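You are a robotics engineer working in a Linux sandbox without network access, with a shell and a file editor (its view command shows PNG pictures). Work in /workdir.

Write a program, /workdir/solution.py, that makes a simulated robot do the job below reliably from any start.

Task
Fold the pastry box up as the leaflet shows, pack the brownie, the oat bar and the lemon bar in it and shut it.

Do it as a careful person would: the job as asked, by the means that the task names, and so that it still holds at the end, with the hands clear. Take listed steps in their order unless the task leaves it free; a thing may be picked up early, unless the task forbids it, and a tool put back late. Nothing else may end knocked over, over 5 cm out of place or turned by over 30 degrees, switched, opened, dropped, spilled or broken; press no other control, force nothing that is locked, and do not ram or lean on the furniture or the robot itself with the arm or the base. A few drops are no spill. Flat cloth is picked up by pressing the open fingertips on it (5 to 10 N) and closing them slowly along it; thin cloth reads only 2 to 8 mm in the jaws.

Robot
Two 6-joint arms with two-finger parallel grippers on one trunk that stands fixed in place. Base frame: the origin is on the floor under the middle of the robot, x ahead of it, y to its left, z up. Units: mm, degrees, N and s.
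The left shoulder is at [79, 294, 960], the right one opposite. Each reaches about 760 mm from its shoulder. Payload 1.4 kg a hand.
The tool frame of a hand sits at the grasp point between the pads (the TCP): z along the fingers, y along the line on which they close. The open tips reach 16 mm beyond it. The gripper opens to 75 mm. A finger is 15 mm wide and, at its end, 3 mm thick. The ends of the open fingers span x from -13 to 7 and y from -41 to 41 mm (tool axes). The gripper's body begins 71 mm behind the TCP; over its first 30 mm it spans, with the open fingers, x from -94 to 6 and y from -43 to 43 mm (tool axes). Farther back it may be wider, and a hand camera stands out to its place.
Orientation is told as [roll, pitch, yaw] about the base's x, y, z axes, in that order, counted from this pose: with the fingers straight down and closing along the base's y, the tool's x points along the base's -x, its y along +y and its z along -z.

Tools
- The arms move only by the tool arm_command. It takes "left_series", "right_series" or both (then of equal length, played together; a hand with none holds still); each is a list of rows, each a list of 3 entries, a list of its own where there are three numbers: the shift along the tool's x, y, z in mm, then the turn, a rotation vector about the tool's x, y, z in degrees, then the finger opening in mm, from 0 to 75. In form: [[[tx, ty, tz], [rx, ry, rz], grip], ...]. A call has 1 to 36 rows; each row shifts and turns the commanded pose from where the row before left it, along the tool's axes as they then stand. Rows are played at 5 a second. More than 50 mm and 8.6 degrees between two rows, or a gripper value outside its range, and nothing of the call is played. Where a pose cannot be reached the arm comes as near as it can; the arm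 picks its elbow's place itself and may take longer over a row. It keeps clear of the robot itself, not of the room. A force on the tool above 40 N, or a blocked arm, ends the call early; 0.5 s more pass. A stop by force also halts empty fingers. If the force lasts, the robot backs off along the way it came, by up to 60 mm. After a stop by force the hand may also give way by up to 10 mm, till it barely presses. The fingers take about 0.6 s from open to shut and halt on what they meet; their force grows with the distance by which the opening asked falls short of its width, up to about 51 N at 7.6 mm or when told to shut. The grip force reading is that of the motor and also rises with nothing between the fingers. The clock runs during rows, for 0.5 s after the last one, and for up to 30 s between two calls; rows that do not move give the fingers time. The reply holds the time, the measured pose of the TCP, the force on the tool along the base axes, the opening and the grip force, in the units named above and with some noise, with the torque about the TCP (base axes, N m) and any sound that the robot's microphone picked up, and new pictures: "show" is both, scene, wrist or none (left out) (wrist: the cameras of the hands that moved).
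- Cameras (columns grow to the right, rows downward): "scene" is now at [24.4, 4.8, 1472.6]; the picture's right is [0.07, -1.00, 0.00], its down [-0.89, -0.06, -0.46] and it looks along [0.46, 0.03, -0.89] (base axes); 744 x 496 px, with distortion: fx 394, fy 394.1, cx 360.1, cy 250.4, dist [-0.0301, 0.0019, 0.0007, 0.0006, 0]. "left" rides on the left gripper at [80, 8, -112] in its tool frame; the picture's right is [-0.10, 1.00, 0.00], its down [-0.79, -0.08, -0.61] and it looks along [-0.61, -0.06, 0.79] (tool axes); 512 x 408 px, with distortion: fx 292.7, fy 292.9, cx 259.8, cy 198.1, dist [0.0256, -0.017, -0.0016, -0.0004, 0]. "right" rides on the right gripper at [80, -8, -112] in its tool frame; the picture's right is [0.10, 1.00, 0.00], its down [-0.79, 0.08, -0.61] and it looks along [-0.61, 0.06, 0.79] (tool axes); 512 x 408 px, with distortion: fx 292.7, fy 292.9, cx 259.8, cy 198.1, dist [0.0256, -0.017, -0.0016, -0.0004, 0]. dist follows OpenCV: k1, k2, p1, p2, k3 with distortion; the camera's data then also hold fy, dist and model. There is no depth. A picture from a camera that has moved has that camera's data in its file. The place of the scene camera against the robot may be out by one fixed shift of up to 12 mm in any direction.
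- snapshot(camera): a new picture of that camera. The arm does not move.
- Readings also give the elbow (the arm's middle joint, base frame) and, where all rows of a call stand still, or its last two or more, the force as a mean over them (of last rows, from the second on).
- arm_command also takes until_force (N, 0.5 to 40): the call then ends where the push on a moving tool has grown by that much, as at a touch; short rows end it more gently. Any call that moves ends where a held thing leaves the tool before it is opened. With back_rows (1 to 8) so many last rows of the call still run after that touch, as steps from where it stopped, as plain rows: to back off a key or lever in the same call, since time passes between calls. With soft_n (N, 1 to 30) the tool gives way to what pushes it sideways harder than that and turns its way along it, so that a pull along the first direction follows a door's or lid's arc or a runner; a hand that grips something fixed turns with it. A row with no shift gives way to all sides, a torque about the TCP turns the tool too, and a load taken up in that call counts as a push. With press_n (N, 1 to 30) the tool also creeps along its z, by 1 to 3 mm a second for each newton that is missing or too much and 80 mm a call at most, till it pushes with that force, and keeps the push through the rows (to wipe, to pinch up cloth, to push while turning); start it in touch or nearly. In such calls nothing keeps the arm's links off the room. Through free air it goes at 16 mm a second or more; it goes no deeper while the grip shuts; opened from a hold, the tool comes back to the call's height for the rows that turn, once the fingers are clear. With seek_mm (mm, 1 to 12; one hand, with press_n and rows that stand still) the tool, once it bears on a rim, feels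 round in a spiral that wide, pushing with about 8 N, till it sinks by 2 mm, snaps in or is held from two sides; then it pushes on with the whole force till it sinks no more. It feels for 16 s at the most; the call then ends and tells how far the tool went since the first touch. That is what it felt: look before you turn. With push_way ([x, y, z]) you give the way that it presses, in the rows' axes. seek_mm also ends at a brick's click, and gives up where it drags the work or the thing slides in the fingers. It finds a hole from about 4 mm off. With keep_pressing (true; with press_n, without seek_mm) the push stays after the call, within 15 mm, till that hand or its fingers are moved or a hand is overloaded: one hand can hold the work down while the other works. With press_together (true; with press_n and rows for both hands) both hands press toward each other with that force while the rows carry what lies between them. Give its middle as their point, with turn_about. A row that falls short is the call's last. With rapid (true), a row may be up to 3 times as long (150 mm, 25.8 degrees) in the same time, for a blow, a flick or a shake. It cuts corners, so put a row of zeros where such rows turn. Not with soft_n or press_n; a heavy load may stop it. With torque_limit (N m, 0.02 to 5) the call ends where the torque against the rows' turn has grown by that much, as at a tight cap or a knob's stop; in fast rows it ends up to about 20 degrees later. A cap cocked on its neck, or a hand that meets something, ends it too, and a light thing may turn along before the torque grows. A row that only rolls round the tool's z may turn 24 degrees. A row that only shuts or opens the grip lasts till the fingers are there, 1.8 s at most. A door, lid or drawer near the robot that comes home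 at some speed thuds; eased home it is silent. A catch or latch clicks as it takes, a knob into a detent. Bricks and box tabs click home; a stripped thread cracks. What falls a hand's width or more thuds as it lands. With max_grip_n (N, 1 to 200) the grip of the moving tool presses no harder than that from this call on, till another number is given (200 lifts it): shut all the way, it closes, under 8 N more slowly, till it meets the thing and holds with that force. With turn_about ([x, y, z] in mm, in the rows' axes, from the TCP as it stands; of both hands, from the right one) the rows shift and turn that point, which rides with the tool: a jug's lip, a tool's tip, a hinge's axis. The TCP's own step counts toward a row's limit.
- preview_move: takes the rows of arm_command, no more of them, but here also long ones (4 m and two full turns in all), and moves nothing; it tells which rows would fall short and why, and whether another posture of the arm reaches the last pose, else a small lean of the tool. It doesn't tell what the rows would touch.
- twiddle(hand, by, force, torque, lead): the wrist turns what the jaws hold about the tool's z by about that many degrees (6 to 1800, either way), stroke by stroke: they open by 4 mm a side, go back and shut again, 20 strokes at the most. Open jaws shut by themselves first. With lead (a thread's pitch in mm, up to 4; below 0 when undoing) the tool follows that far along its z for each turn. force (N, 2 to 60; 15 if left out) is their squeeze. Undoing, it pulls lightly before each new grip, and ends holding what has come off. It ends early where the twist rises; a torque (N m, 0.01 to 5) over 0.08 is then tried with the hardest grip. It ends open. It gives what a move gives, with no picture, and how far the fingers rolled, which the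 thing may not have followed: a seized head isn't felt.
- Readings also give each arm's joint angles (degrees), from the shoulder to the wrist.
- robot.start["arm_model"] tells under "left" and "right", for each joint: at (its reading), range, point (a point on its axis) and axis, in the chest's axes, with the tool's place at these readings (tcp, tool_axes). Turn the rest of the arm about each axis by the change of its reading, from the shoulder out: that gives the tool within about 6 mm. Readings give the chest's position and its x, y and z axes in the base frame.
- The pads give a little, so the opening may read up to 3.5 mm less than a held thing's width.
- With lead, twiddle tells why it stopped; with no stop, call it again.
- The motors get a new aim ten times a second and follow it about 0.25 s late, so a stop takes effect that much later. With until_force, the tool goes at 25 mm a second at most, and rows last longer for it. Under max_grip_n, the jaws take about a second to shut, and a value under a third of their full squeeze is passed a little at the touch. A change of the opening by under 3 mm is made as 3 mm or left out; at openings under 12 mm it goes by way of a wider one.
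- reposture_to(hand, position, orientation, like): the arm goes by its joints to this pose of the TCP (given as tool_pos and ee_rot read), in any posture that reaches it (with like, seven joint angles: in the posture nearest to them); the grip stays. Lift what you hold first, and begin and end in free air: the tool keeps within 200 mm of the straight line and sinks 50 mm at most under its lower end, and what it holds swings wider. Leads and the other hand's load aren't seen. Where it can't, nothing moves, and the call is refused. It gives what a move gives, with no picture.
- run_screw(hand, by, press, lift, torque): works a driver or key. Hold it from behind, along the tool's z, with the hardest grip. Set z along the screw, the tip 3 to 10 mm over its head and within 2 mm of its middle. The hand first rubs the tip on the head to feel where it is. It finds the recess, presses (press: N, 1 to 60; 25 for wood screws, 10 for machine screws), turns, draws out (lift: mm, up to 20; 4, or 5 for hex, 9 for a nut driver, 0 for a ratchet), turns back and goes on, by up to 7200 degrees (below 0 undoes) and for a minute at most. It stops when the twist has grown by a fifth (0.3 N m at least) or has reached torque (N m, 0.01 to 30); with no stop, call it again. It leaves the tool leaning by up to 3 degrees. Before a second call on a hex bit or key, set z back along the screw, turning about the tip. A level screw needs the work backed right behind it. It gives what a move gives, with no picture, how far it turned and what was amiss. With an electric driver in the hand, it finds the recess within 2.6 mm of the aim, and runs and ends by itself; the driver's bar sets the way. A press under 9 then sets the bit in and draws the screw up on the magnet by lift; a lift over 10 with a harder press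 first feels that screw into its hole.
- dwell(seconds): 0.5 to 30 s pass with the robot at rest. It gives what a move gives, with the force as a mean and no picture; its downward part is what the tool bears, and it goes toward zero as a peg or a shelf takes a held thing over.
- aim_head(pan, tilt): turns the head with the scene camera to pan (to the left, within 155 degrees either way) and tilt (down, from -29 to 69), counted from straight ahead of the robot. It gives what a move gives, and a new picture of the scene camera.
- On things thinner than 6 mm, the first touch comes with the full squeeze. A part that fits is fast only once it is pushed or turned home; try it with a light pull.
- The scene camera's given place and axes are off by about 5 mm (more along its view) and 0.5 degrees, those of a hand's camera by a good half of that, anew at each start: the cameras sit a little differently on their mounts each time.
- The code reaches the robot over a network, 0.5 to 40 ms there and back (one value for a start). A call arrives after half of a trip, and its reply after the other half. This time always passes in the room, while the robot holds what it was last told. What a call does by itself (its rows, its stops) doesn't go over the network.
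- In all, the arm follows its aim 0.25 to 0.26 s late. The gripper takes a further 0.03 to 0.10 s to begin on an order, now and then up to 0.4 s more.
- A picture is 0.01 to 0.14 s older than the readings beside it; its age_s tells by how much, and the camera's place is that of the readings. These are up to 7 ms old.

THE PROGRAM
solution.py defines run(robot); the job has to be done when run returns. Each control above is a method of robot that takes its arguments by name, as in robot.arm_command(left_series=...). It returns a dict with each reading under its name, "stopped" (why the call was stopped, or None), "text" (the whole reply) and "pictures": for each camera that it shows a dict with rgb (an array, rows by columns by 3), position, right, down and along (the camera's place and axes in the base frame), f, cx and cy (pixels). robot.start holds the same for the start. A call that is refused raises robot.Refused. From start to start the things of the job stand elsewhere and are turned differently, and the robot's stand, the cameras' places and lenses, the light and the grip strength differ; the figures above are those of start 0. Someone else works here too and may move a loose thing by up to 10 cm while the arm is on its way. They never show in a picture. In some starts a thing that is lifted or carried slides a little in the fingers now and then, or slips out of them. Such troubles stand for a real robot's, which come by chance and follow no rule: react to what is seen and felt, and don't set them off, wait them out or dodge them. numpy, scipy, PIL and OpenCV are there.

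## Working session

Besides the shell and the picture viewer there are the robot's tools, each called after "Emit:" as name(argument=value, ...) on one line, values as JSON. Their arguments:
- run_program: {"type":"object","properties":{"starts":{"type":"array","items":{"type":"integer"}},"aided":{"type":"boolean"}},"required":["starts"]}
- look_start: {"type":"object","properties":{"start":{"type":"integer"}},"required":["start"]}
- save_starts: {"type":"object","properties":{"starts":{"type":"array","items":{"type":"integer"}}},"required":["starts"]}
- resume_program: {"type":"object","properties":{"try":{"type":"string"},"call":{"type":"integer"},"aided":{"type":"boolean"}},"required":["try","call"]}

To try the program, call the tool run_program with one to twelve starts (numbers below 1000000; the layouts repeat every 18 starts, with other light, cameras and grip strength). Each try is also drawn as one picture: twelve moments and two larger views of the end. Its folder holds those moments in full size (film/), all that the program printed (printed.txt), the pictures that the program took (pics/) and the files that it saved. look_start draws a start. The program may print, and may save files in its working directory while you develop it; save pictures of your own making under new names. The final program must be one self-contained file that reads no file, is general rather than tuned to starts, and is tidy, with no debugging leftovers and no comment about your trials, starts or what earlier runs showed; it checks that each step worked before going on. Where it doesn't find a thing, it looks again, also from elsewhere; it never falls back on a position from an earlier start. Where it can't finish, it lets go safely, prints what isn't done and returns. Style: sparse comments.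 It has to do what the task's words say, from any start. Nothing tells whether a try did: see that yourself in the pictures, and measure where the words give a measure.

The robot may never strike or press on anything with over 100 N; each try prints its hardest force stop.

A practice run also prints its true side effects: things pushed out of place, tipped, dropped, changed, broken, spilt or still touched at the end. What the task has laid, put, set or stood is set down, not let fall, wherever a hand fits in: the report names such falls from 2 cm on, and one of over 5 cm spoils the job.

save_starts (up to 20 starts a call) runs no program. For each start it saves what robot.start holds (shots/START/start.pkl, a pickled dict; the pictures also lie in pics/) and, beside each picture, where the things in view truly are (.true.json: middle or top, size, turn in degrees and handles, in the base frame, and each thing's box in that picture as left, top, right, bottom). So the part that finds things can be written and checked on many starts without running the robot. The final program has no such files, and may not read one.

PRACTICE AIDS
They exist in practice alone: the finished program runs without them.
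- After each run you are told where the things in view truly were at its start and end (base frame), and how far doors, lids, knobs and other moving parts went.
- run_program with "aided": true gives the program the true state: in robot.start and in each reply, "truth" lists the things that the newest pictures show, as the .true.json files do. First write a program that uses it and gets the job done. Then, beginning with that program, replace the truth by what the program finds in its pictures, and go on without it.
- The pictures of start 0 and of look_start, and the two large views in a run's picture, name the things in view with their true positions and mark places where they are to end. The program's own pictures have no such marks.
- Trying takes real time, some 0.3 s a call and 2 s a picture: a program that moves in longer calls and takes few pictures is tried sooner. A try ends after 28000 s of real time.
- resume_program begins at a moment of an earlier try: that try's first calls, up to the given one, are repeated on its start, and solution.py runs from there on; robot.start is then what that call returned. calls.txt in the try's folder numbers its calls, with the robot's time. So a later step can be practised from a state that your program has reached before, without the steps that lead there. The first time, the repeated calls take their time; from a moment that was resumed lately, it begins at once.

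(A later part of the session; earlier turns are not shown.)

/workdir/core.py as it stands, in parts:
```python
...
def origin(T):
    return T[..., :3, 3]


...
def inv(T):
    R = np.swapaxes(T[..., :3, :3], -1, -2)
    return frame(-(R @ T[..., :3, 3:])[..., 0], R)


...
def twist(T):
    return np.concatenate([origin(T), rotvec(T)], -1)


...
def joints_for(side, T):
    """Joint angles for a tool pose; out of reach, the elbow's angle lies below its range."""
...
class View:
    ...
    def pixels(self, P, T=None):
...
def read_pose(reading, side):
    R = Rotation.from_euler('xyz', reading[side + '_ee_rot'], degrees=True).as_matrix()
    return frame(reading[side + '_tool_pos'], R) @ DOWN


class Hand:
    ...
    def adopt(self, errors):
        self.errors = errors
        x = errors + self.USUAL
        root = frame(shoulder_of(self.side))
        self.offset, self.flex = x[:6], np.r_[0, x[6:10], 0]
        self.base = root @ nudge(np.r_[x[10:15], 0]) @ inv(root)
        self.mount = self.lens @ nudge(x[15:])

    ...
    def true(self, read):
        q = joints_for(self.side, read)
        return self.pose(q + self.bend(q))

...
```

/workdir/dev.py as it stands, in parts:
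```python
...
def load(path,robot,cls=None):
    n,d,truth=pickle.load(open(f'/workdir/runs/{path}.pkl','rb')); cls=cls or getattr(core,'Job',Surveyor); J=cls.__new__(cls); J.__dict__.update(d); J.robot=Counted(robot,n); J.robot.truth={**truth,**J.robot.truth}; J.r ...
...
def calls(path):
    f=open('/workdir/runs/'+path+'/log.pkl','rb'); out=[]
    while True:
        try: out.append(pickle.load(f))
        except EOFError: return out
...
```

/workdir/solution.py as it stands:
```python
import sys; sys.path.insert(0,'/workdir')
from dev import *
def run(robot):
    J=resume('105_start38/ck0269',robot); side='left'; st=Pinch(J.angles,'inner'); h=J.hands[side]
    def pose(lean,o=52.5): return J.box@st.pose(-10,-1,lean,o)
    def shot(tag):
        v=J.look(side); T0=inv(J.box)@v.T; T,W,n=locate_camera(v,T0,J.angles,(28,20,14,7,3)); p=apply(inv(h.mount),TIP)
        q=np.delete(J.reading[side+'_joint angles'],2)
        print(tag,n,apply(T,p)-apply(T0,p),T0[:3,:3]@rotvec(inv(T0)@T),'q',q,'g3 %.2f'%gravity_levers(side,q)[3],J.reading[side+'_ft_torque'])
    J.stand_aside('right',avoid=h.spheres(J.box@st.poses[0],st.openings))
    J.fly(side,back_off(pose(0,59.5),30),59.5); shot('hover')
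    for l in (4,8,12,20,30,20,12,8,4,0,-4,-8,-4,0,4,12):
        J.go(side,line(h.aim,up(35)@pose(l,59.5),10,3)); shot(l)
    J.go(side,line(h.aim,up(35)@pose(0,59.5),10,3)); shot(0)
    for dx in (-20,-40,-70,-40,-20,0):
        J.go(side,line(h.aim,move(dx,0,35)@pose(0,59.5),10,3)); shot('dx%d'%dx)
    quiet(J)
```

```bash
cd /workdir && cat > t9.py <<'EOF'
from dev import *
import glob
C=[c[3] for c in calls('105_start38') if 'left_tool_pos' in c[3]]
Q=np.array([joints_for('left',read_pose(c,'left')) for c in C]); R=np.array([np.delete(c['left_joint angles'],2) for c in C])
for lo in (30,45,60,80,100): m=(Q[:,2]>lo)&(Q[:,2]<lo+15); print(lo,m.sum(),(Q-R)[m].mean(0).round(2).tolist())
d=pickle.load(open('runs/105_start38/ck0269.pkl','rb'))[1]; h=d['hands']['left']
for read,seen,W in h.shots:
    q=joints_for('left',read); M=h.true(read)@h.mount; e0=W@twist(inv(seen)@M); print(q.round().astype(int),'%.0f'%(e0@e0),origin(seen)-origin(M))
print((h.errors+h.USUAL).round(2).tolist())
read,seen,whiten=(np.array(c) for c in zip(*h.shots)); x0=h.errors.copy()
def errors(x):
    h.adopt(x); return np.concatenate([(whiten@twist(inv(seen)@h.true(read)@h.mount)[...,None]).ravel(),*[(v.pixels(p,h.mount)-px)/.8 for v,p,px in h.tips],(x-np.r_[np.zeros(15),x0[15:]])/np.r_[h.SPREAD[:15]*k,.5,.5,.5,.1,.1,.1]])
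for k in (1,5,30):
    f=least_squares(errors,x0); print(k,'%.0f'%(2*f.cost),(f.x+h.USUAL).round(2).tolist()[:15])
EOF
python3 t9.py
```

```text
30 7 [-0.0, 0.0, -0.03, -0.01, 0.02, 0.03]
45 36 [-0.0, 0.01, -0.01, 0.0, -0.02, 0.0]
60 18 [0.0, 0.0, -0.01, -0.01, 0.01, -0.02]
80 37 [0.0, 0.0, -0.01, 0.01, 0.0, -0.0]
100 95 [-0.0, 0.01, 0.0, 0.01, 0.0, -0.0]
[-25  13 127  60  68 -65] 7 [ 1.3 -0.8  0.5]
[ -7  36  90  63  66 -54] 12 [-0.2  0.9 -0.4]
[ 34  39  89  47  91 -48] 10 [ 0.9  1.5 -0.4]
[ 25  11 132  32  91   3] 5 [-0.1  1.2  0.7]
[  9 -20 146  17  88  28] 2 [ 0.4 -0.1 -0.5]
[  0   6 138  31  91  47] 10 [-1.4 -1.  -0.4]
[15 37 94 44 91 50] 10 [ 1.3 -0.2  0.6]
[ 48  42  81  69 116  55] 3 [ 0.2 -0.7 -0.2]
[-24  14 124  56  69 -65] 4 [ 1.4 -0.6 -0.1]
[23 63 44 67 91 -1] 387 [-9.1  2.8 -0.4]
[  4 -13 142  15  85  25] 3 [ 1.  -0.5 -1. ]
[-0.9, -1.06, -0.89, 6.71, -1.46, 1.85, 0.05, 0.11, 0.39, 0.1, 6.98, 2.68, -9.2, -0.05, -0.28, -1.17, -0.97, -0.27, -0.09, 0.07, 0.0]
1 374 [-0.9, -1.88, -2.02, 8.29, -1.39, 1.84, 0.12, 0.1, 0.51, 0.03, 5.94, 2.37, -14.2, -0.09, -0.29]
5 328 [-0.94, -2.75, -1.58, 9.19, -1.32, 1.81, 0.18, -0.11, 0.97, -0.05, 6.39, 2.02, -18.06, -0.14, -0.2]
30 324 [-0.94, -2.84, -1.5, 9.27, -1.32, 1.81, 0.19, -0.14, 1.03, -0.08, 6.45, 2.0, -18.42, -0.14, -0.19]
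```

```bash
cd /workdir && ls && wc -l src/* && cat ed.py && cat build.py && cat devsol.py
```

```text
__pycache__
bak
build.py
ck
core.py
cs.py
cv.py
dev.py
devsol.py
dry
dry.sh
e1.py
e2.py
ed.py
fake.py
held.pkl
layouts.pkl
lg.py
log.pkl
mklay.py
mont.py
off.py
old
ov.py
pic.py
pics
pq.sh
pr.sh
probe_out.pkl
pz.sh
rakes.pkl
runs
sh.sh
shots
sl.py
solution.py
src
start0
t1.py
t2.py
t3.py
t4.py
t5.py
t6.py
t7.py
t8.py
t9.py
tips.py
tr.py
v
why.py
   179 src/a_math.py
   116 src/b_arm.py
   204 src/c_box.py
    83 src/d_view.py
   279 src/e_find.py
   376 src/f_rig.py
   309 src/g_survey.py
   291 src/h_cakes.py
   341 src/i_plan.py
   292 src/j_tray.py
   265 src/k_lid.py
    94 src/l_run.py
  2829 total
import glob
def path(f): return glob.glob('/workdir/src/'+f+'_*.py')[0]
def sub(f,a,b,n=1):
    f=path(f); s=open(f).read(); assert a in s,(f,a[:70]); open(f,'w').write(s.replace(a,b,n))
def between(f,a,b,new):
    f=path(f); s=open(f).read(); i=s.index(a); j=s.index(b,i) if b else len(s); open(f,'w').write(s[:i]+new+s[j:])
import glob,sys
src='\n\n'.join(open(f).read() for f in sorted(glob.glob('/workdir/src/*.py')))
open('/workdir/core.py','w').write(src)
if len(sys.argv)>1: open('/workdir/solution.py','w').write(src)
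import sys; sys.path.insert(0,'/workdir')
from dev import *
def run(robot): go(robot,None,6)
```

```bash
cd /workdir && cat src/a_math.py src/b_arm.py src/c_box.py
```

```text
"""Folds the pastry box as its leaflet shows, packs the three cakes and shuts the lid."""
import contextlib
import copy
import functools
import itertools
import math
import re

import cv2
import numpy as np
from scipy.optimize import least_squares
from scipy.spatial.transform import Rotation

X, Y, Z = np.eye(3)
TABLE = 740.0
CARD = 3.0
SIDE = {'left': 1, 'right': -1}
OTHER = {'left': 'right', 'right': 'left'}


class Failed(Exception):
    pass


# ---------------------------------------------------------------- poses
# Poses are 4 x 4 matrices. Most functions also take arrays of arguments and give arrays of poses.

def vec(*v):
    return np.stack(np.broadcast_arrays(*v), -1).astype(float)


def norm(v):
    return np.linalg.norm(v, axis=-1)


def unit(v):
    return v / norm(v)[..., None]


def sind(a):
    return np.sin(np.radians(a))


def cosd(a):
    return np.cos(np.radians(a))


def atand(y, x):
    return np.degrees(np.arctan2(y, x))


def wrap(a, period=360):
    return (a + period / 2) % period - period / 2


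def frame(p=(0, 0, 0), R=np.eye(3)):
    T = np.zeros(np.broadcast_shapes(np.shape(p)[:-1], R.shape[:-2]) + (4, 4))
    T[..., :3, :3], T[..., :3, 3], T[..., 3, 3] = R, p, 1
    return T


def move(x, y, z):
    return frame(vec(x, y, z))


def turn(axis, deg):
    k = np.cross(np.eye(3), axis)
    deg = np.asarray(deg, float)[..., None, None]
    return frame(R=np.eye(3) + sind(deg) * k + (1 - cosd(deg)) * (k @ k))


def up(height):
    return move(0, 0, height)


def on_table(x, y, yaw, height=0):
    return move(x, y, TABLE + height) @ turn(Z, yaw)


def origin(T):
    return T[..., :3, 3]


def yaw_of(T):
    return atand(T[..., 1, 0], T[..., 0, 0])


def inv(T):
    R = np.swapaxes(T[..., :3, :3], -1, -2)
    return frame(-(R @ T[..., :3, 3:])[..., 0], R)


def apply(T, P):
    P = np.asarray(P, float)
    shift = origin(T)[..., None, :] if P.ndim > 1 and T.ndim > 2 else origin(T)
    return P @ np.swapaxes(T[..., :3, :3], -1, -2) + shift


def rotvec(T):
    return Rotation.from_matrix(T[..., :3, :3]).as_rotvec(degrees=True)


def nudge(x):
    return frame(x[..., :3], Rotation.from_rotvec(x[..., 3:6], degrees=True).as_matrix())


def twist(T):
    return np.concatenate([origin(T), rotvec(T)], -1)


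def blend(A, B, t):
    return A @ nudge(np.asarray(t, float)[..., None] * twist(inv(A) @ B))


def apart(A, B):
    """Distance and angle between two poses."""
    d = twist(inv(A) @ B)
    return norm(d[..., :3]), norm(d[..., 3:])


def steps_between(A, B, step, angle):
    distance, turned = apart(A, B)
    return max(1, math.ceil(max(distance / step, turned / angle) - 1e-9))


def line(A, B, step=20, angle=6):
    n = steps_between(A, B, step, angle)
    return blend(A, B, np.arange(1, n + 1) / n)


def join(*parts):
    """Strings poses and paths together; a path runs along the last axis before the matrices."""
    parts = [T[None] if T.ndim == 2 else T for T in parts]
    batch = np.broadcast_shapes(*(T.shape[:-3] for T in parts))
    return np.concatenate([np.broadcast_to(T, batch + T.shape[-3:]) for T in parts], -3)


def through(keys, rows):
    """Goes from each key (a row of numbers) to the next in so many rows; gives one array a column."""
    keys = np.array(keys, float)
    legs = zip(keys, keys[1:], np.broadcast_to(rows, len(keys) - 1))
    return np.vstack([keys[:1]] + [np.linspace(a, b, n + 1)[1:] for a, b, n in legs]).T


def combinations(*choices):
    return np.array(list(itertools.product(*choices)), float)


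def lattice(x, y, z=0):
    return combinations(x, y, [z])


def search(score, centre, spread, count=200, rounds=8, enough=np.inf):
    """Cross-entropy search for the numbers with the highest score; score takes many rows of them at once."""
    rng = np.random.default_rng(0)
    pool = centre + np.asarray(spread) * rng.normal(size=(2 * count, len(spread)))
    pool[0] = centre
    scores = score(pool)
    for _ in range(rounds):
        best = np.argsort(-scores)[:count // 8]
        pool, scores = pool[best], scores[best]
        if scores[0] >= enough:
            break
        a, b, c = (pool[rng.integers(len(pool), size=count)] for _ in range(3))
        new = a + 0.55 * (b - c) + 0.25 * pool.std(0) * rng.normal(size=a.shape)
        pool, scores = np.vstack([pool, new]), np.r_[scores, score(new)]
    return pool[scores.argmax()], scores.max()


def solve(errors, spread, soft, start=None, rounds=4):
    """Robust Gauss-Newton fit; spread is how far each unknown is expected to lie from zero."""
    spread = np.asarray(spread, float)
    x = np.zeros(len(spread)) if start is None else np.array(start, float)
    for _ in range(rounds):
        e = errors(x)
        J = np.array([(errors(x + d) - e) / 1e-3 for d in np.eye(len(x)) * 1e-3]).T
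        w = 1 / (1 + (e / soft) ** 2) ** 2 / (4 * soft) ** 2
        x = x - np.linalg.solve(J.T @ (J * w[:, None]) + np.diag(spread ** -2), J.T @ (w * e) + x / spread ** 2)
    return x
# ---------------------------------------------------------------- the arms

DOWN = np.diag([-1.0, 1, -1, 1])
JOINT_LO = vec(-148, -88, 25, -88, 2, -118)
JOINT_HI = vec(173, 118, 175, 88, 178, 118)
JOINT_GIVE = vec(0.3, 0.19, 0.24, 3.0, 3.3, 4.0)  # degrees for each N m
UPPER, FORE, FORE_BEND = 264.0, math.hypot(245, 60), atand(60, 245)
TIP = vec(1.5, 0, 16)
TOE = vec(7, 0, 16)


def attitude(yaw, pitch=0, roll=0):
    """Fingers down and the camera behind, heading yaw; pitch swings the tips ahead, roll to the left."""
    return turn(Z, yaw) @ turn(Y, -pitch) @ turn(X, roll) @ DOWN


def tip_at(p, yaw, pitch=0, roll=0, point=TIP):
    return frame(p) @ attitude(yaw, pitch, roll) @ frame(-point)


def back_off(T, distance):
    return T @ move(0, 0, -np.asarray(distance, float))


def shoulder_of(side):
    return vec(60, 300 * SIDE[side], 960)


def heading(side, p):
    d = p - shoulder_of(side)
    return atand(d[..., 1], d[..., 0])


def skeleton(side, q):
    """The tool's pose and the places of shoulder, elbow and both wrist joints."""
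    s = SIDE[side]
    q0, q1, q2, q3, q4, q5 = np.moveaxis(q, -1, 0)[..., None]
    out = X * cosd(q0) - Y * s * sind(q0)
    across = Y * cosd(q0) + X * s * sind(q0)
    shoulder = shoulder_of(side) + 20 * out
    elbow = shoulder + UPPER * (out * sind(q1) + Z * cosd(q1))
    a = q1 + q2 - FORE_BEND
    wrist = elbow + FORE * (out * sind(a) + Z * cosd(a))
    a = q1 + q2 + q3
    link, x0 = out * sind(a) + Z * cosd(a), out * cosd(a) - Z * sind(a)
    z = link * sind(q4) - s * across * cosd(q4)
    y0 = link * s * cosd(q4) + across * sind(q4)
    x, y = x0 * cosd(q5) - s * y0 * sind(q5), s * x0 * sind(q5) + y0 * cosd(q5)
    knuckle = wrist + 74 * link
    return frame(knuckle + 44 * x + 166.3 * z, np.stack([x, y, z], -1)), (shoulder, elbow, wrist, knuckle, x0, across)


def joints_for(side, T):
    """Joint angles for a tool pose; out of reach, the elbow's angle lies below its range."""
    s = SIDE[side]
    x, z = T[..., :3, 0], T[..., :3, 2]
    w = origin(T) - 44 * x - 166.3 * z - shoulder_of(side)
    az = atand(w[..., 1], w[..., 0])
    c, n = cosd(az), sind(az)
    x_out, x_across = x[..., 0] * c + x[..., 1] * n, x[..., 1] * c - x[..., 0] * n
    z_out, z_across = z[..., 0] * c + z[..., 1] * n, z[..., 1] * c - z[..., 0] * n
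    pitch = wrap(atand(-z[..., 2], z_out) - 90) + 90
    swing = np.degrees(np.arcsin(np.clip(z_across, -1, 1)))
    r, h = np.hypot(w[..., 0], w[..., 1]) - 20 - 74 * cosd(pitch), w[..., 2] + 74 * sind(pitch)
    stretch = (r * r + h * h - UPPER ** 2 - FORE ** 2) / (2 * UPPER * FORE)
    bend = np.degrees(np.arccos(np.clip(stretch, -1, 1)))
    q1 = atand(r, h) - atand(FORE * sind(bend), UPPER + FORE * cosd(bend))
    q2 = bend + FORE_BEND
    roll = atand(x_across * cosd(swing) - (x_out * cosd(pitch) - x[..., 2] * sind(pitch)) * sind(swing),
                 -x_out * sind(pitch) - x[..., 2] * cosd(pitch))
    return vec(-s * az, q1, q2 - 80 * np.maximum(stretch - 1, 0), pitch + 90 - q1 - q2, 90 + s * swing, -s * roll)


def slack(q):
    """Degrees that the tightest joint has left."""
    return np.minimum(q - JOINT_LO, JOINT_HI - q).min(-1)


def gravity_levers(side, q):
    """The weight's torque on each joint, in N m."""
    T, (shoulder, elbow, wrist, knuckle, x0, across) = skeleton(side, q)
    masses = [(12, (shoulder + elbow) / 2), (10, (elbow + wrist) / 2), (5, knuckle), (9, apply(T, (-40, 0, -105)))]
    pivots = [(shoulder, across), (elbow, across), (wrist, across), (knuckle, -SIDE[side] * x0)]
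    torque = np.zeros(q.shape)
    for i, (p, axis) in enumerate(pivots):
        moment = sum(m * (c - p) for m, c in masses[i:])
        torque[..., i + 1] = (moment[..., 0] * axis[..., 1] - moment[..., 1] * axis[..., 0]) / 1000
    return torque


# Spheres (x, y, z, radius) that cover the hand, in the tool frame; a finger's y counts from its pad.
FINGER = np.array([(1.5, 1, 12, 4), (-4, 2, 2, 7), (-1, 3, -12, 8), (-20, 3, -10, 8), (-3, 7, -30, 10), (-22, 7, -27, 10),
                   (-42, 7, -24, 10), (-7, 11, -54, 14), (-40, 11, -52, 14), (-62, 10, -42, 12), (-80, 11, -60, 14)], float)
PALM = np.array([(x, y, -86, 22) for x in (-13, -43, -73) for y in (-23, 23)]
                + [(-43, 0, z, 31) for z in (-110, -140, -170)] + [(-80, 0, -108, 18)]
                + [(10, 0, -125, 9), (35, 0, -125, 9), (60, 0, -125, 9), (87, 8, -121, 15), (87, -8, -121, 15)], float)
HAND = np.vstack([np.repeat(FINGER, 2, 0) * np.tile([(1, 1, 1, 1), (1, -1, 1, 1)], (len(FINGER), 1)), PALM])
JAW = np.r_[np.tile([0.5, -0.5], len(FINGER)), np.zeros(len(PALM))]
TIPS, FINGERS = 4, 2 * len(FINGER)
RADII = np.r_[HAND[:, 3], 50, 36, 44, 38, 38, 40, 52, 56, 56, 42, 42]


def arm_spheres(side, q, opening):
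    """Centres of the spheres that cover a hand and its arm, fingertips first."""
    T, (shoulder, elbow, wrist, knuckle, x0, across) = skeleton(side, q)
    bulge = elbow + 60 * (sind(FORE_BEND) * (wrist - elbow) + cosd(FORE_BEND) * np.cross(wrist - elbow, across)) / FORE
    links = [knuckle - 72 * x0, knuckle] + [wrist + t * (bulge - wrist) for t in (0, 0.18, 0.36, 0.54, 0.74, 0.95)]
    links += [shoulder + t * (elbow - shoulder) for t in (1, 0.72, 0.48)]
    hand = apply(T, HAND[:, :3] + (np.asarray(opening, float)[..., None] * JAW)[..., None] * Y)
    return np.concatenate([hand, np.stack(links, -2)], -2)


def arm_gap(a, b):
    """How far two arms keep from each other."""
    squares = (a * a).sum(-1)[..., None] + (b * b).sum(-1)[..., None, :] - 2 * a @ np.swapaxes(b, -1, -2)
    return (np.sqrt(np.maximum(squares, 0)) - RADII[:, None] - RADII).min((-1, -2))
# ---------------------------------------------------------------- the box
# The box frame stands on the table under the base's middle, with y toward the lid.

def mirrored(half):
    return half + [(-x, y) for x, y in half[::-1]]


class Panel:
    """A panel in its own frame: x along its crease, y out over it, z = 0 in the middle of the card."""

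    def __init__(self, parent, at, facing, outline):
        self.parent = parent
        self.seat = move(*at, 0 if parent else CARD / 2) @ turn(Z, facing)
        outline = np.array(outline, np.float32)
        if cv2.contourArea(outline, oriented=True) < 0:
            outline = outline[::-1].copy()
        self.outline = np.c_[outline, np.zeros(len(outline))]
        self.low, self.high = self.outline.min(0) - Z * CARD / 2, self.outline.max(0) + Z * CARD / 2
        self.reach = self.high[1]
        hull = cv2.convexHull(outline)[:, 0].astype(float)
        self.normals = unit(np.roll(hull, -1, 0) - hull)[:, ::-1] * (1, -1)
        self.limits = (hull * self.normals).sum(1)

    def holds(self, P):
        return (P[..., :2] @ self.normals.T <= self.limits).all(-1)


def all_panels():
    panels = {
        'base': Panel(None, (0, 0), 0, mirrored([(91.3, -96.7), (91.3, 96.7)])),
        'front': Panel('base', (0, -96.7), 180, mirrored([(92.8, 0), (92.8, 55.3)])),
        'top': Panel('front', (0, 55.3), 0, mirrored([(88.5, 0), (88.5, 6.5)])),
        'inner': Panel('top', (0, 6.5), 0, mirrored([(88.5, 0), (85.7, 53.5), (70, 53.5), (68, 56.5), (36, 56.5), (34, 53.5)])),
        'back': Panel('base', (0, 96.7), 0, mirrored([(91.5, 0), (91.5, 55.2)])),
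        'lid': Panel('back', (0, 55.2), 0, mirrored([(86.8, 0), (86.8, 182.1)])),
        'flap': Panel('lid', (0, 182.1), 0, mirrored([(82.8, 0), (71.2, 47.6)]))}
    for name, s in (('near', -1), ('far', 1)):
        panels[name + ' side'] = Panel('base', (s * 91.3, 0), -90 * s, mirrored([(93.5, 0), (93.5, 55.3)]))
        for ear, t, end in (('front', s, 59.9), ('back', -s, 58.2)):
            corners = [(3.2, 0), (53.3, 0), (53.3, 38.5), (44, end), (3.2, end)]
            panels[f'{name} {ear} ear'] = Panel(name + ' side', (t * 93.5, 0), -90 * t, [(-t * x, y) for x, y in corners])
        corners = [(3.1, 0), (8.4, 11.8), (18.3, 24), (35.5, 36.2), (57.6, 47.4), (158.1, 47.4), (176.5, 0)]
        panels[name + ' wing'] = Panel('lid', (s * 86.8, 0), -90 * s, [(-s * x, y) for x, y in corners])
    return panels


PANELS = all_panels()
NAMES = list(PANELS)


def tipped(tilt):
    """The tray tipped over its front edge."""
    return move(0, -98.2, 0) @ turn(X, tilt) @ move(0, 98.2, 0)


def unfold(angles):
    """Each panel's pose in the box frame."""
    poses = {None: tipped(angles.get('tilt', 0))}
    for name, panel in PANELS.items():
        poses[name] = poses[panel.parent] @ panel.seat @ turn(X, angles.get(name, 0))
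    del poses[None]
    return poses


SIDES = ('far side', 'near side')
EARS = ('far front ear', 'near front ear', 'far back ear', 'near back ear')
FRONT_PANELS = ('front', 'top', 'inner', *EARS[:2])
WALLS = FRONT_PANELS + SIDES + EARS[2:]
WINGS = ('near wing', 'far wing')
LID_PANELS = ('back', 'lid', 'flap', *WINGS)


def locked(angles):
    return angles.get('top', 0) == 90


def shut(angles):
    return angles.get('back', 0) > 80 and angles.get('lid', 0) > 84


def hinge(angles, name):
    return unfold({**angles, name: 0})[name]


def with_children(names):
    family = set(names)
    for name, panel in PANELS.items():
        if panel.parent in family:
            family.add(name)
    return family


class Marks:
    """Points on panels, each with the direction across the edge or line that it lies on."""

    def __init__(self, segments, spacing=4):
        rows = []
        for name, a, b in segments:
            way = unit(np.subtract(b, a, dtype=float))
            for t in np.arange(2.5, math.dist(a, b) - 2.4, spacing):
                rows.append((NAMES.index(name), *(a + t * way), 0, 1, way[1], -way[0], 0, 0, 0, 0, 1, 0))
        rows = np.array(rows)
        self.panel, self.local = rows[:, 0].astype(int), rows[:, 1:].reshape(-1, 3, 4)

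    def placed(self, angles, pick=slice(None)):
        """The points, their directions and their panels' normals, in the box frame."""
        poses = np.array(list(unfold(angles).values()))
        return np.einsum('nij,nkj->kni', poses[self.panel[pick], :3], self.local[pick])


EDGES = Marks([(name, a[:2], b[:2]) for name, p in PANELS.items() for a, b in zip(p.outline, np.roll(p.outline, -1, 0))])


def blank_lines():
    """Slots, slits and creases, each in the frame of the panel that has to lie flat for it to show as a dark line."""
    flat = unfold({})
    for end, s in (('near', -1), ('far', 1)):
        for name, x0, y0, x1, y1 in (
                ('base', 36, -90, 70, -90), ('front', 0, -96.8, 88, -96.8), ('back', 0, 96.7, 88, 96.7), ('lid', 0, 151.9, 84, 151.9),
                ('flap', 0, 334, 80, 334), (end + ' side', 91.3, -85, 91.3, 85), (end + ' wing', 86.8, 165, 86.8, 325),
                (end + ' front ear', 93.6, -97, 93.6, -149), (end + ' front ear', 98, -93.5, 143, -93.5),
                (end + ' back ear', 93.2, 97, 93.2, 147), (end + ' back ear', 98, 93.4, 143, 93.4)):
            yield name, *apply(inv(flat[name]), [(s * x0, y0, 0), (s * x1, y1, 0)])[:, :2]


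LINES = Marks(blank_lines())


def lying(angles):
    return set(NAMES) - with_children(name for name, angle in angles.items() if abs(angle) > 3)


def surface(angles, spacing=25):
    """Points all over the card, in the box frame."""
    points = [EDGES.placed(angles, slice(None, None, spacing // 4))[0]]
    for name, T in unfold(angles).items():
        panel = PANELS[name]
        grid = lattice(*(np.arange(a + 2, b, 1.6 * spacing) for a, b in zip(panel.low[:2], panel.high)))
        points.append(apply(T, np.vstack([panel.outline, grid[panel.holds(grid)]])))
    return np.vstack(points)


def card_distance(eye, rays, angles):
    """How far along each ray from eye (box frame) it first meets the card."""
    first = np.full(len(rays), np.inf)
    for name, T in unfold(angles).items():
        start, way = apply(inv(T), eye), rays @ T[:3, :3]
        for face in (CARD / 2, -CARD / 2):
            t = (face - start[2]) / np.where(abs(way[:, 2]) < 1e-9, 1e-9, way[:, 2])
            hit = (t > 0) & PANELS[name].holds(start + t[:, None] * way)
            first = np.where(hit, np.minimum(first, t), first)
    return first


def bare(angles, spots):
    """Those of the spots that lie on flat card with nothing over them."""
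    eye, raised = vec(0, 50, 1e5), {name: angle for name, angle in angles.items() if abs(angle) > 3}
    return spots[abs(card_distance(eye, unit(spots - eye), raised) - norm(spots - eye)) < 0.5]


CAKES = {'brownie': vec(55, 55, 24), 'oat bar': vec(85, 45, 22), 'lemon bar': vec(70, 45, 21)}


# ---------------------------------------------------------------- the room

class Block:
    def __init__(self, T, low, high):
        self.T, self.into, self.low, self.high = T, inv(T), np.array(low, float), np.array(high, float)

    def distance(self, P):
        """Signed distance of points from the block."""
        beyond = abs(apply(self.into, P) - (self.high + self.low) / 2) - (self.high - self.low) / 2
        x, y, z = np.moveaxis(beyond, -1, 0)
        deepest = np.maximum(np.maximum(x, y), z)
        return np.where(deepest < 0, deepest, np.sqrt(np.maximum(x, 0) ** 2 + np.maximum(y, 0) ** 2 + np.maximum(z, 0) ** 2))

    def hides(self, eye, P, rim=0):
        start = apply(self.into, eye)
        way = apply(self.into, P) - start + 1e-9
        a, b = (self.low - rim - start) / way, (self.high + rim - start) / way
        return np.minimum(a, b).max(-1).clip(0) < np.maximum(a, b).min(-1).clip(None, 1)


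CHEST = Block(np.eye(4), (-100, -382, 797), (169, 382, 862))
NECK = Block(np.eye(4), (-70, -60, 860), (65, 60, 1600))
SHOULDERS = {side: Block(frame(shoulder_of(side)), (-48, -48, -100), (48, 48, 90)) for side in SIDE}
TABLE_SIZE = vec(1100, 700)
LEAFLET_SIZE, LEAFLET_LEAN = vec(420, 316), 33


def furniture(table):
    """What stands round the table, whose frame has x along its near edge to the right and y away from that edge."""
    half = TABLE_SIZE[0] / 2
    return [Block(table, (half, -2000, -700), (half + 500, 2000, 1500)),
            Block(table, (-half - 900, -2000, -700), (-half - 20, 2000, 330)),
            Block(table, (-half, 470, -100), (half, 1000, 150))]


def leaflet_block(foot):
    return Block(foot @ turn(X, 90 - LEAFLET_LEAN), (-LEAFLET_SIZE[0] / 2, 0, -150), (LEAFLET_SIZE[0] / 2, LEAFLET_SIZE[1], 0))


def cake_block(name, T):
    return Block(T, CAKES[name] * (-0.5, -0.5, 0), CAKES[name] * (0.5, 0.5, 1))
```

```bash
cd /workdir && cat src/f_rig.py
```

```text
# ---------------------------------------------------------------- moving the robot

class Stopped(Failed):
    pass


class Slipped(Failed):
    pass


def read_pose(reading, side):
    R = Rotation.from_euler('xyz', reading[side + '_ee_rot'], degrees=True).as_matrix()
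    return frame(reading[side + '_tool_pos'], R) @ DOWN


class Hand:
    """Keeps an arm's aim and translates between true and read poses."""
    # Unknowns: joint offsets, joint give under weight, the arm's base, the camera's mount.
    USUAL = np.array([0] * 6 + [0.03, 0.12, 0.32, 0.05] + [0, 0, 0, 0.15, -0.5] + [0] * 6, float)
    SPREAD = np.array([1, 1, 1, 2.5, 2.5, 2.5] + [0.05, 0.12, 0.12, 0.15] + [14, 12, 5, 0.4, 0.5] + [3, 3, 5, 0.3, 0.3, 0.3])

    def __init__(self, side, reading):
        self.side = side
        self.command = read_pose(reading, side)
        self.lens = inv(self.command) @ View(reading['pictures'][side]).told
        self.grip = float(np.clip(reading[side + '_opening'], 0, 75))
        self.shots, self.tips = [], []
        self.adopt(np.zeros(len(self.SPREAD)))

    def adopt(self, errors):
        self.errors = errors
        x = errors + self.USUAL
        root = frame(shoulder_of(self.side))
        self.offset, self.flex = x[:6], np.r_[0, x[6:10], 0]
        self.base = root @ nudge(np.r_[x[10:15], 0]) @ inv(root)
        self.mount = self.lens @ nudge(x[15:])

    def bend(self, q):
        return self.offset + self.flex * gravity_levers(self.side, q)

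    def joints(self, T):
        return joints_for(self.side, inv(self.base) @ T)

    def pose(self, q):
        return self.base @ skeleton(self.side, q)[0]

    def true(self, read):
        q = joints_for(self.side, read)
        return self.pose(q + self.bend(q))

    def as_read(self, T):
        q = self.joints(T)
        if (q[..., 2] < FORE_BEND + 3).any():
            raise Failed(f'the {self.side} hand cannot reach that far')
        return skeleton(self.side, q - self.bend(q - self.bend(q)))[0]

    def leaning(self, T, force, point):
        """The aim at which the soft joints hold the tool at T while its point presses with that force."""
        def place(q):
            return origin(self.pose(q) @ frame(point))

        q = self.joints(T)
        torque = vec(*(((place(q + d) - place(q)) * force).sum(-1) for d in np.eye(6) * 0.01)) / math.radians(10)
        self.as_read(T)
        return self.pose(q + JOINT_GIVE * torque)

    def spheres(self, T, opening):
        return apply(self.base, arm_spheres(self.side, self.joints(T), opening))

    @property
    def aim(self):
        return self.true(self.command)


class Rig:
    def __init__(self, robot):
        self.robot, self.reading = robot, robot.start
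        self.hands = {side: Hand(side, robot.start) for side in SIDE}
        self.head_shift, self.head_error = np.eye(4), np.eye(4)
        self.heard = ''

    def pose(self, side):
        return self.hands[side].true(read_pose(self.reading, side))

    def opening(self, side):
        return self.reading[side + '_opening']

    def squeeze(self, side):
        return self.reading[side + '_gripper_force']

    def spheres(self, side):
        return self.hands[side].spheres(self.pose(side), self.opening(side))

    def play(self, paths, grips=None, carrying=False, **options):
        """Plays true poses, one a row; a grip is one number or one a row. Short lists stay at their last entry."""
        paths = {side: join(path) for side, path in paths.items()}
        grips = {side: np.atleast_1d((grips or {}).get(side, hand.grip)).clip(0, 75) for side, hand in self.hands.items()}
        count = max(len(a) for a in (*paths.values(), *grips.values()))

        def filled(a):
            return a[np.arange(count).clip(0, len(a) - 1)]

        aims = {side: filled(paths.get(side, join(hand.aim))) for side, hand in self.hands.items()}
        grips = {side: filled(grips[side]) for side in SIDE}
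        if arm_gap(*(self.hands[side].spheres(aims[side], grips[side]) for side in SIDE)).min() < -3:
            raise Failed('the arms would meet')
        commands = {side: self.hands[side].as_read(aims[side]) for side in SIDE}
        sides, done = list(paths), 0
        for _ in range(count + 3):
            done = self.play_some(sides, commands, grips, done, options)
            why = self.reading['stopped']
            if why:
                self.forget_aims(paths)
                if 'left the tool' not in why:
                    raise Stopped(why)
                if carrying:
                    raise Slipped(why)
                sides, done = list(SIDE), min(done, count - 1)
            if done >= count:
                return

    def play_some(self, sides, commands, grips, first, options):
        """Sends one call's worth of rows from first on, and tells with which row to go on."""
        series, source = {side: [] for side in sides}, []
        last = {side: self.hands[side].command for side in sides}
        for i in range(first, len(commands[sides[0]])):
            parts = max(steps_between(last[side], commands[side][i], 49, 8.5) for side in sides)
            if source and len(source) + parts > 36:
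                break
            for side in sides:
                way = blend(last[side], commands[side][i], np.arange(parts + 1) / parts)
                series[side] += [[list(d[:3]), list(d[3:]), float(grips[side][i])] for d in twist(inv(way[:-1]) @ way[1:])]
                last[side] = commands[side][i]
            source += [i] * parts
        self.reading = self.robot.arm_command(**{side + '_series': series[side] for side in sides}, **options)
        self.heard += self.reading.get('heard') or ''
        row = re.search(r'row (\d+)', self.reading['stopped'] or '')
        i = source[min(int(row[1]), len(source)) - 1] if row else source[-1]
        for side in sides:
            self.hands[side].command, self.hands[side].grip = commands[side][i], float(grips[side][i])
        return i + 1

    def forget_aims(self, moved):
        """A stop sets both aims to where the hands are; those that were moving get theirs anew."""
        for side, hand in self.hands.items():
            hand.command = read_pose(self.reading, side)
        for side in moved:
            with contextlib.suppress(Failed):
                self.reposture(side)

    def reposture(self, side):
        command = self.hands[side].command
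        orientation = Rotation.from_matrix((command @ DOWN)[:3, :3]).as_euler('xyz', degrees=True)
        try:
            self.reading = self.robot.reposture_to(hand=side, position=list(origin(command)), orientation=list(orientation),
                                                   like=self.reading[side + '_joint angles'])
            why = self.reading['stopped']
        except self.robot.Refused as refusal:
            why = refusal
        if why:
            self.forget_aims(())
            raise Failed(f'the {side} hand is held back: {why}')

    def go(self, side, path, grip=None, force=None, point=TIP, **options):
        """Moves one hand; force is what its point is to press with."""
        path = path if force is None else self.hands[side].leaning(path, force, point)
        self.play({side: path}, None if grip is None else {side: grip}, **options)

    def set_grip(self, side, opening, rows=3, **options):
        self.go(side, self.hands[side].aim, [opening] * rows, **options)

    def wait(self, seconds):
        self.reading = self.robot.dwell(seconds=seconds)
        self.heard += self.reading.get('heard') or ''

    def settle(self, side):
        """In free air: brings a hand that was held back onto its aim."""
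        distance, angle = apart(self.hands[side].command, read_pose(self.reading, side))
        if distance > 6 or angle > 2:
            self.reposture(side)

    def view(self, camera):
        view = View(self.reading['pictures'][camera])
        view.arms = [self.spheres(side) for side in SIDE]
        if camera == 'scene':
            view.T = self.head_shift @ view.told @ self.head_error
        else:
            view.read, view.slop = read_pose(self.reading, camera), 2.5
            view.T = self.pose(camera) @ self.hands[camera].mount
        return view

    def look(self, camera):
        self.reading = {**self.reading, 'pictures': self.robot.snapshot(camera=camera)['pictures']}
        return self.view(camera)

    def turn_head(self, pan, tilt):
        self.reading = self.robot.aim_head(pan=pan, tilt=tilt)
        return self.view('scene')


# ---------------------------------------------------------------- keeping clear
# A margin is zero where something gets too tight; it counts about one for each millimetre to spare.

ROOMY = 25
ARMS_APART = 35


class Mover(Rig):
    """Knows where things stand and moves the hands round them."""
    setbacks = 0

    def __init__(self, robot):
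        super().__init__(robot)
        self.table, self.blocks, self.cakes, self.box, self.angles = np.eye(4), [], {}, None, {}
        self.packed, self.load = {}, None
        self.busy = {}  # hands at work, each with the way that it has to go back along before it lets go, if any

    def whim(self, shape):
        """Random costs, so that what has just failed is tried another way."""
        return np.random.default_rng(self.setbacks).uniform(0, 4 * min(self.setbacks, 3), shape)

    def all_cakes(self):
        return {**self.cakes, **{name: self.box @ T for name, T in self.packed.items()}}

    def room_gap(self, P, radii):
        return np.min([(block.distance(P) - radii).min(-1) for block in self.blocks] + [np.full(P.shape[:-2], 999)], 0)

    def inland(self, P):
        return apply(inv(self.table), P)[..., 1]

    def cake_gap(self, P, radii, but=None):
        cakes = self.all_cakes() if but else self.cakes
        gaps = [(cake_block(name, T).distance(P) - radii).min(-1) for name, T in cakes.items() if name != but]
        return np.min(gaps + [np.full(P.shape[:-2], 999)], 0)

    def margin(self, side, T, opening=0, box=None, angles=None, touch=(), other=None, tips=False):
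        """How much room an arm has. Its fingers may meet the panels or the cake in touch, its very tips all panels."""
        hand = self.hands[side]
        q = hand.joints(T)
        read = q - hand.bend(q)
        panels = {} if box is None else {name: box @ pose for name, pose in unfold(angles).items()
                                         if (apply(pose, PANELS[name].outline)[..., 2] > 8).any() or (origin(box)[..., 2] > TABLE + 5).any()}
        shape = np.broadcast_shapes(q.shape[:-1], np.shape(opening), *(p.shape[:-2] for p in panels.values()),
                                    () if other is None else other.shape[:-2])
        margin = np.broadcast_to(3 * (slack(read) - 2), shape).copy()
        ok = margin > -20
        margin[~ok] -= 60

        def each(a, axes):
            return np.broadcast_to(a, shape + np.shape(a)[np.ndim(a) - axes:])[ok]

        if not ok.any():
            return margin
        S = apply(hand.base, arm_spheres(side, each(q, 1), each(opening, 0)))
        believed = arm_spheres(side, each(read, 1), each(opening, 0))
        cake = next((name for name in touch if name in CAKES), None)
        first = 0 if tips else TIPS
        gaps = [margin[ok], self.room_gap(S, RADII) - (0 if cake and not tips else 8), 2 * self.cake_gap(S, RADII, cake) - 4,
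                3 * (S[:, FINGERS:, 2] - RADII[FINGERS:] - TABLE - CARD).min(1)]
        if tips:
            gaps.append(1.5 * (S[:, :FINGERS, 2] - RADII[:FINGERS] - TABLE - CARD).min(1))
        elif not cake:
            gaps.append(np.where(S[:, :2, 2] < TABLE + 9, self.inland(S[:, :2]) - 6, 999).min(1))
        for block, P, spare in ((CHEST, S, 3), (CHEST, believed, 11), (NECK, believed, 15), (SHOULDERS[side], believed, 15)):
            gaps.append(2 * ((block.distance(P[:, :-3]) - RADII[:-3]).min(1) - spare))
        for name, pose in panels.items():
            start = FINGERS if name in touch else first
            block = Block(each(pose, 2), PANELS[name].low, PANELS[name].high)
            gaps.append(3 * (block.distance(S[:, start:-4]) - RADII[start:-4]).min(1))
        if other is not None:
            gaps.append(arm_gap(S, each(other, 2)) - ARMS_APART)
        margin[ok] = np.min(gaps, 0)
        return margin

    def free_margin(self, side, T, opening):
        margin = self.margin(side, T, opening, self.box, self.angles, self.load[1:2] if self.load else (), self.spheres(OTHER[side]), True)
        return np.minimum(margin, self.load_margin(T)) if self.load else margin

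    def find_way(self, start, goal, margin, travel, spread, bias=0):
        """A path of numbers from start to goal that keeps its margin, with the margin at each point.

        travel tells how many millimetres a step in the numbers comes to.
        """
        ends = margin(np.array([start, goal]))
        length = travel(goal - start)

        def ways(x, count):
            t = np.linspace(0, 1, count)[:, None]
            bumps = np.stack([np.interp(t, (0, 0.25, 0.75, 1), k) for k in ((0, 1, 0, 0), (0, 0, 1, 0))])
            return start + t * (goal - start) + (x.reshape(len(x), 2, 1, -1) * bumps).sum(1)

        def lack(way):
            gone = np.cumsum(travel(np.diff(way, axis=1, prepend=way[:, :1])), 1)
            left = gone[:, -1:] - gone
            wanted = np.minimum(ROOMY, np.minimum(ends[0] - 2 + 0.3 * gone, ends[1] - 2 + 0.3 * left))
            return np.maximum(wanted - margin(way), 0), gone[:, -1]

        def score(x):
            short, gone = lack(ways(x, count))
            return -short.max(1) - short.mean(1) - (gone - length) / 100

        best, dense = np.zeros(2 * len(start)), int(length / 8) + 30
        for count, wide in ((int(length / 30) + 12, 0.6), (int(length / 15) + 20, 1.5), (dense, 1)):
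            if lack(ways(best[None], dense))[0].max() < (3 if wide < 1 else 12):
                break
            centre = np.tile(bias * np.ones(len(start)), 2) if wide != 1 else best
            best, _ = search(score, centre, np.tile(spread, 2) * wide, 100, 14, enough=-3)
        way = ways(best[None], dense)[0]
        margins = margin(way)
        if margins.min() < min(0, ends.min() - 6):
            raise Failed('found no free way')
        return way, margins

    def paced(self, way, margins, travel, fastest=45):
        """Picks rows from a dense path: short ones where it is tight."""
        tight = np.min([np.pad(margins, 3, 'edge')[i:i + len(margins)] for i in range(7)], 0)
        clock = np.cumsum(travel(np.diff(way, axis=0, prepend=way[:1])) / np.clip(1.4 * tight, 10, fastest) + 1e-6)
        ticks = np.linspace(0, clock[-1], math.ceil(clock[-1]) + 1)[1:]
        return np.array([np.interp(ticks, clock, column) for column in way.T]).T

    def fly(self, side, T, opening=None):
        """Takes a free hand to T."""
        hand = self.hands[side]
        opening = hand.grip if opening is None else opening
        if opening < hand.grip - 3.5:
            self.narrow(side, opening)

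        def travel(dq):
            return norm(dq * (8, 6, 7, 5, 4.5, 5))

        way, margins = self.find_way(hand.joints(hand.aim), hand.joints(T), lambda q: self.free_margin(side, hand.pose(q), hand.grip),
                                     travel, vec(14, 14, 16, 22, 14, 20), vec(0, -4, -5, 9, 0, 0))
        path = join(hand.pose(self.paced(way, margins, travel)), T, T)
        self.go(side, path, [hand.grip] * (len(path) - 2) + [opening], carrying=bool(self.load))
        self.settle(side)

    def narrow(self, side, opening):
        """Closes empty jaws, once they are clear of what they held."""
        hand, wide = self.hands[side], self.hands[side].grip
        for attempt in range(3):
            margins = self.free_margin(side, hand.aim, np.linspace(wide, opening, 12))
            if attempt or margins.min() < min(20, margins[0] - 3):
                self.withdraw(side, 25)
            self.set_grip(side, opening, max_grip_n=200)
            if self.opening(side) < opening + (3 if opening else 1.2):
                return
            self.set_grip(side, wide)
        raise Failed(f'something is caught in the {side} hand')

    def within_reach(self, side, way):
        """A path as far as the hand can follow it."""
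        q = self.hands[side].joints(way)
        return way[:max(np.cumprod(slack(q - self.hands[side].bend(q)) > 0.5).sum(), 1)]

    def withdraw(self, side, distance):
        """Draws a hand back along its fingers."""
        self.go(side, self.within_reach(side, back_off(self.hands[side].aim, np.linspace(0, distance, int(distance / 12) + 2))))
        self.busy.pop(side, None)

    def stand_aside(self, side, points=None, avoid=None, card=None):
        """Parks a free hand where it hides none of the points, away from the arm's spheres in avoid and the points in card."""
        hand = self.hands[side]
        bearing, radius, height, pitch = combinations(np.arange(-80, 71, 10), (150, 210, 280), (190, 250, 330), (0, 25)).T
        tips = shoulder_of(side) * (1, 1, 0) + vec(radius * cosd(bearing), radius * sind(bearing), TABLE + height)
        T = join(hand.aim, tip_at(tips, bearing, pitch))
        S = hand.spheres(T, 30)
        cost = 3 * np.maximum(ROOMY + 5 - self.free_margin(side, T, 30), 0) + norm(S - S[0]).mean(1) / 40
        cost[0] -= 8
        if avoid is not None:
            cost += 2 * np.maximum(ARMS_APART + 45 - arm_gap(S[:, None], avoid.reshape(-1, len(RADII), 3)).min(1), 0)
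        if card is not None:
            cost += 2 * np.maximum(40 - (norm(S[:, :, None] - card[::3]).min(-1) - RADII).min(-1), 0)
        if points is not None:
            cost += [100 * hidden_by(centres, origin(self.eye), points).mean() for centres in S]
        if cost.argmin():
            self.fly(side, T[cost.argmin()], 0)
```

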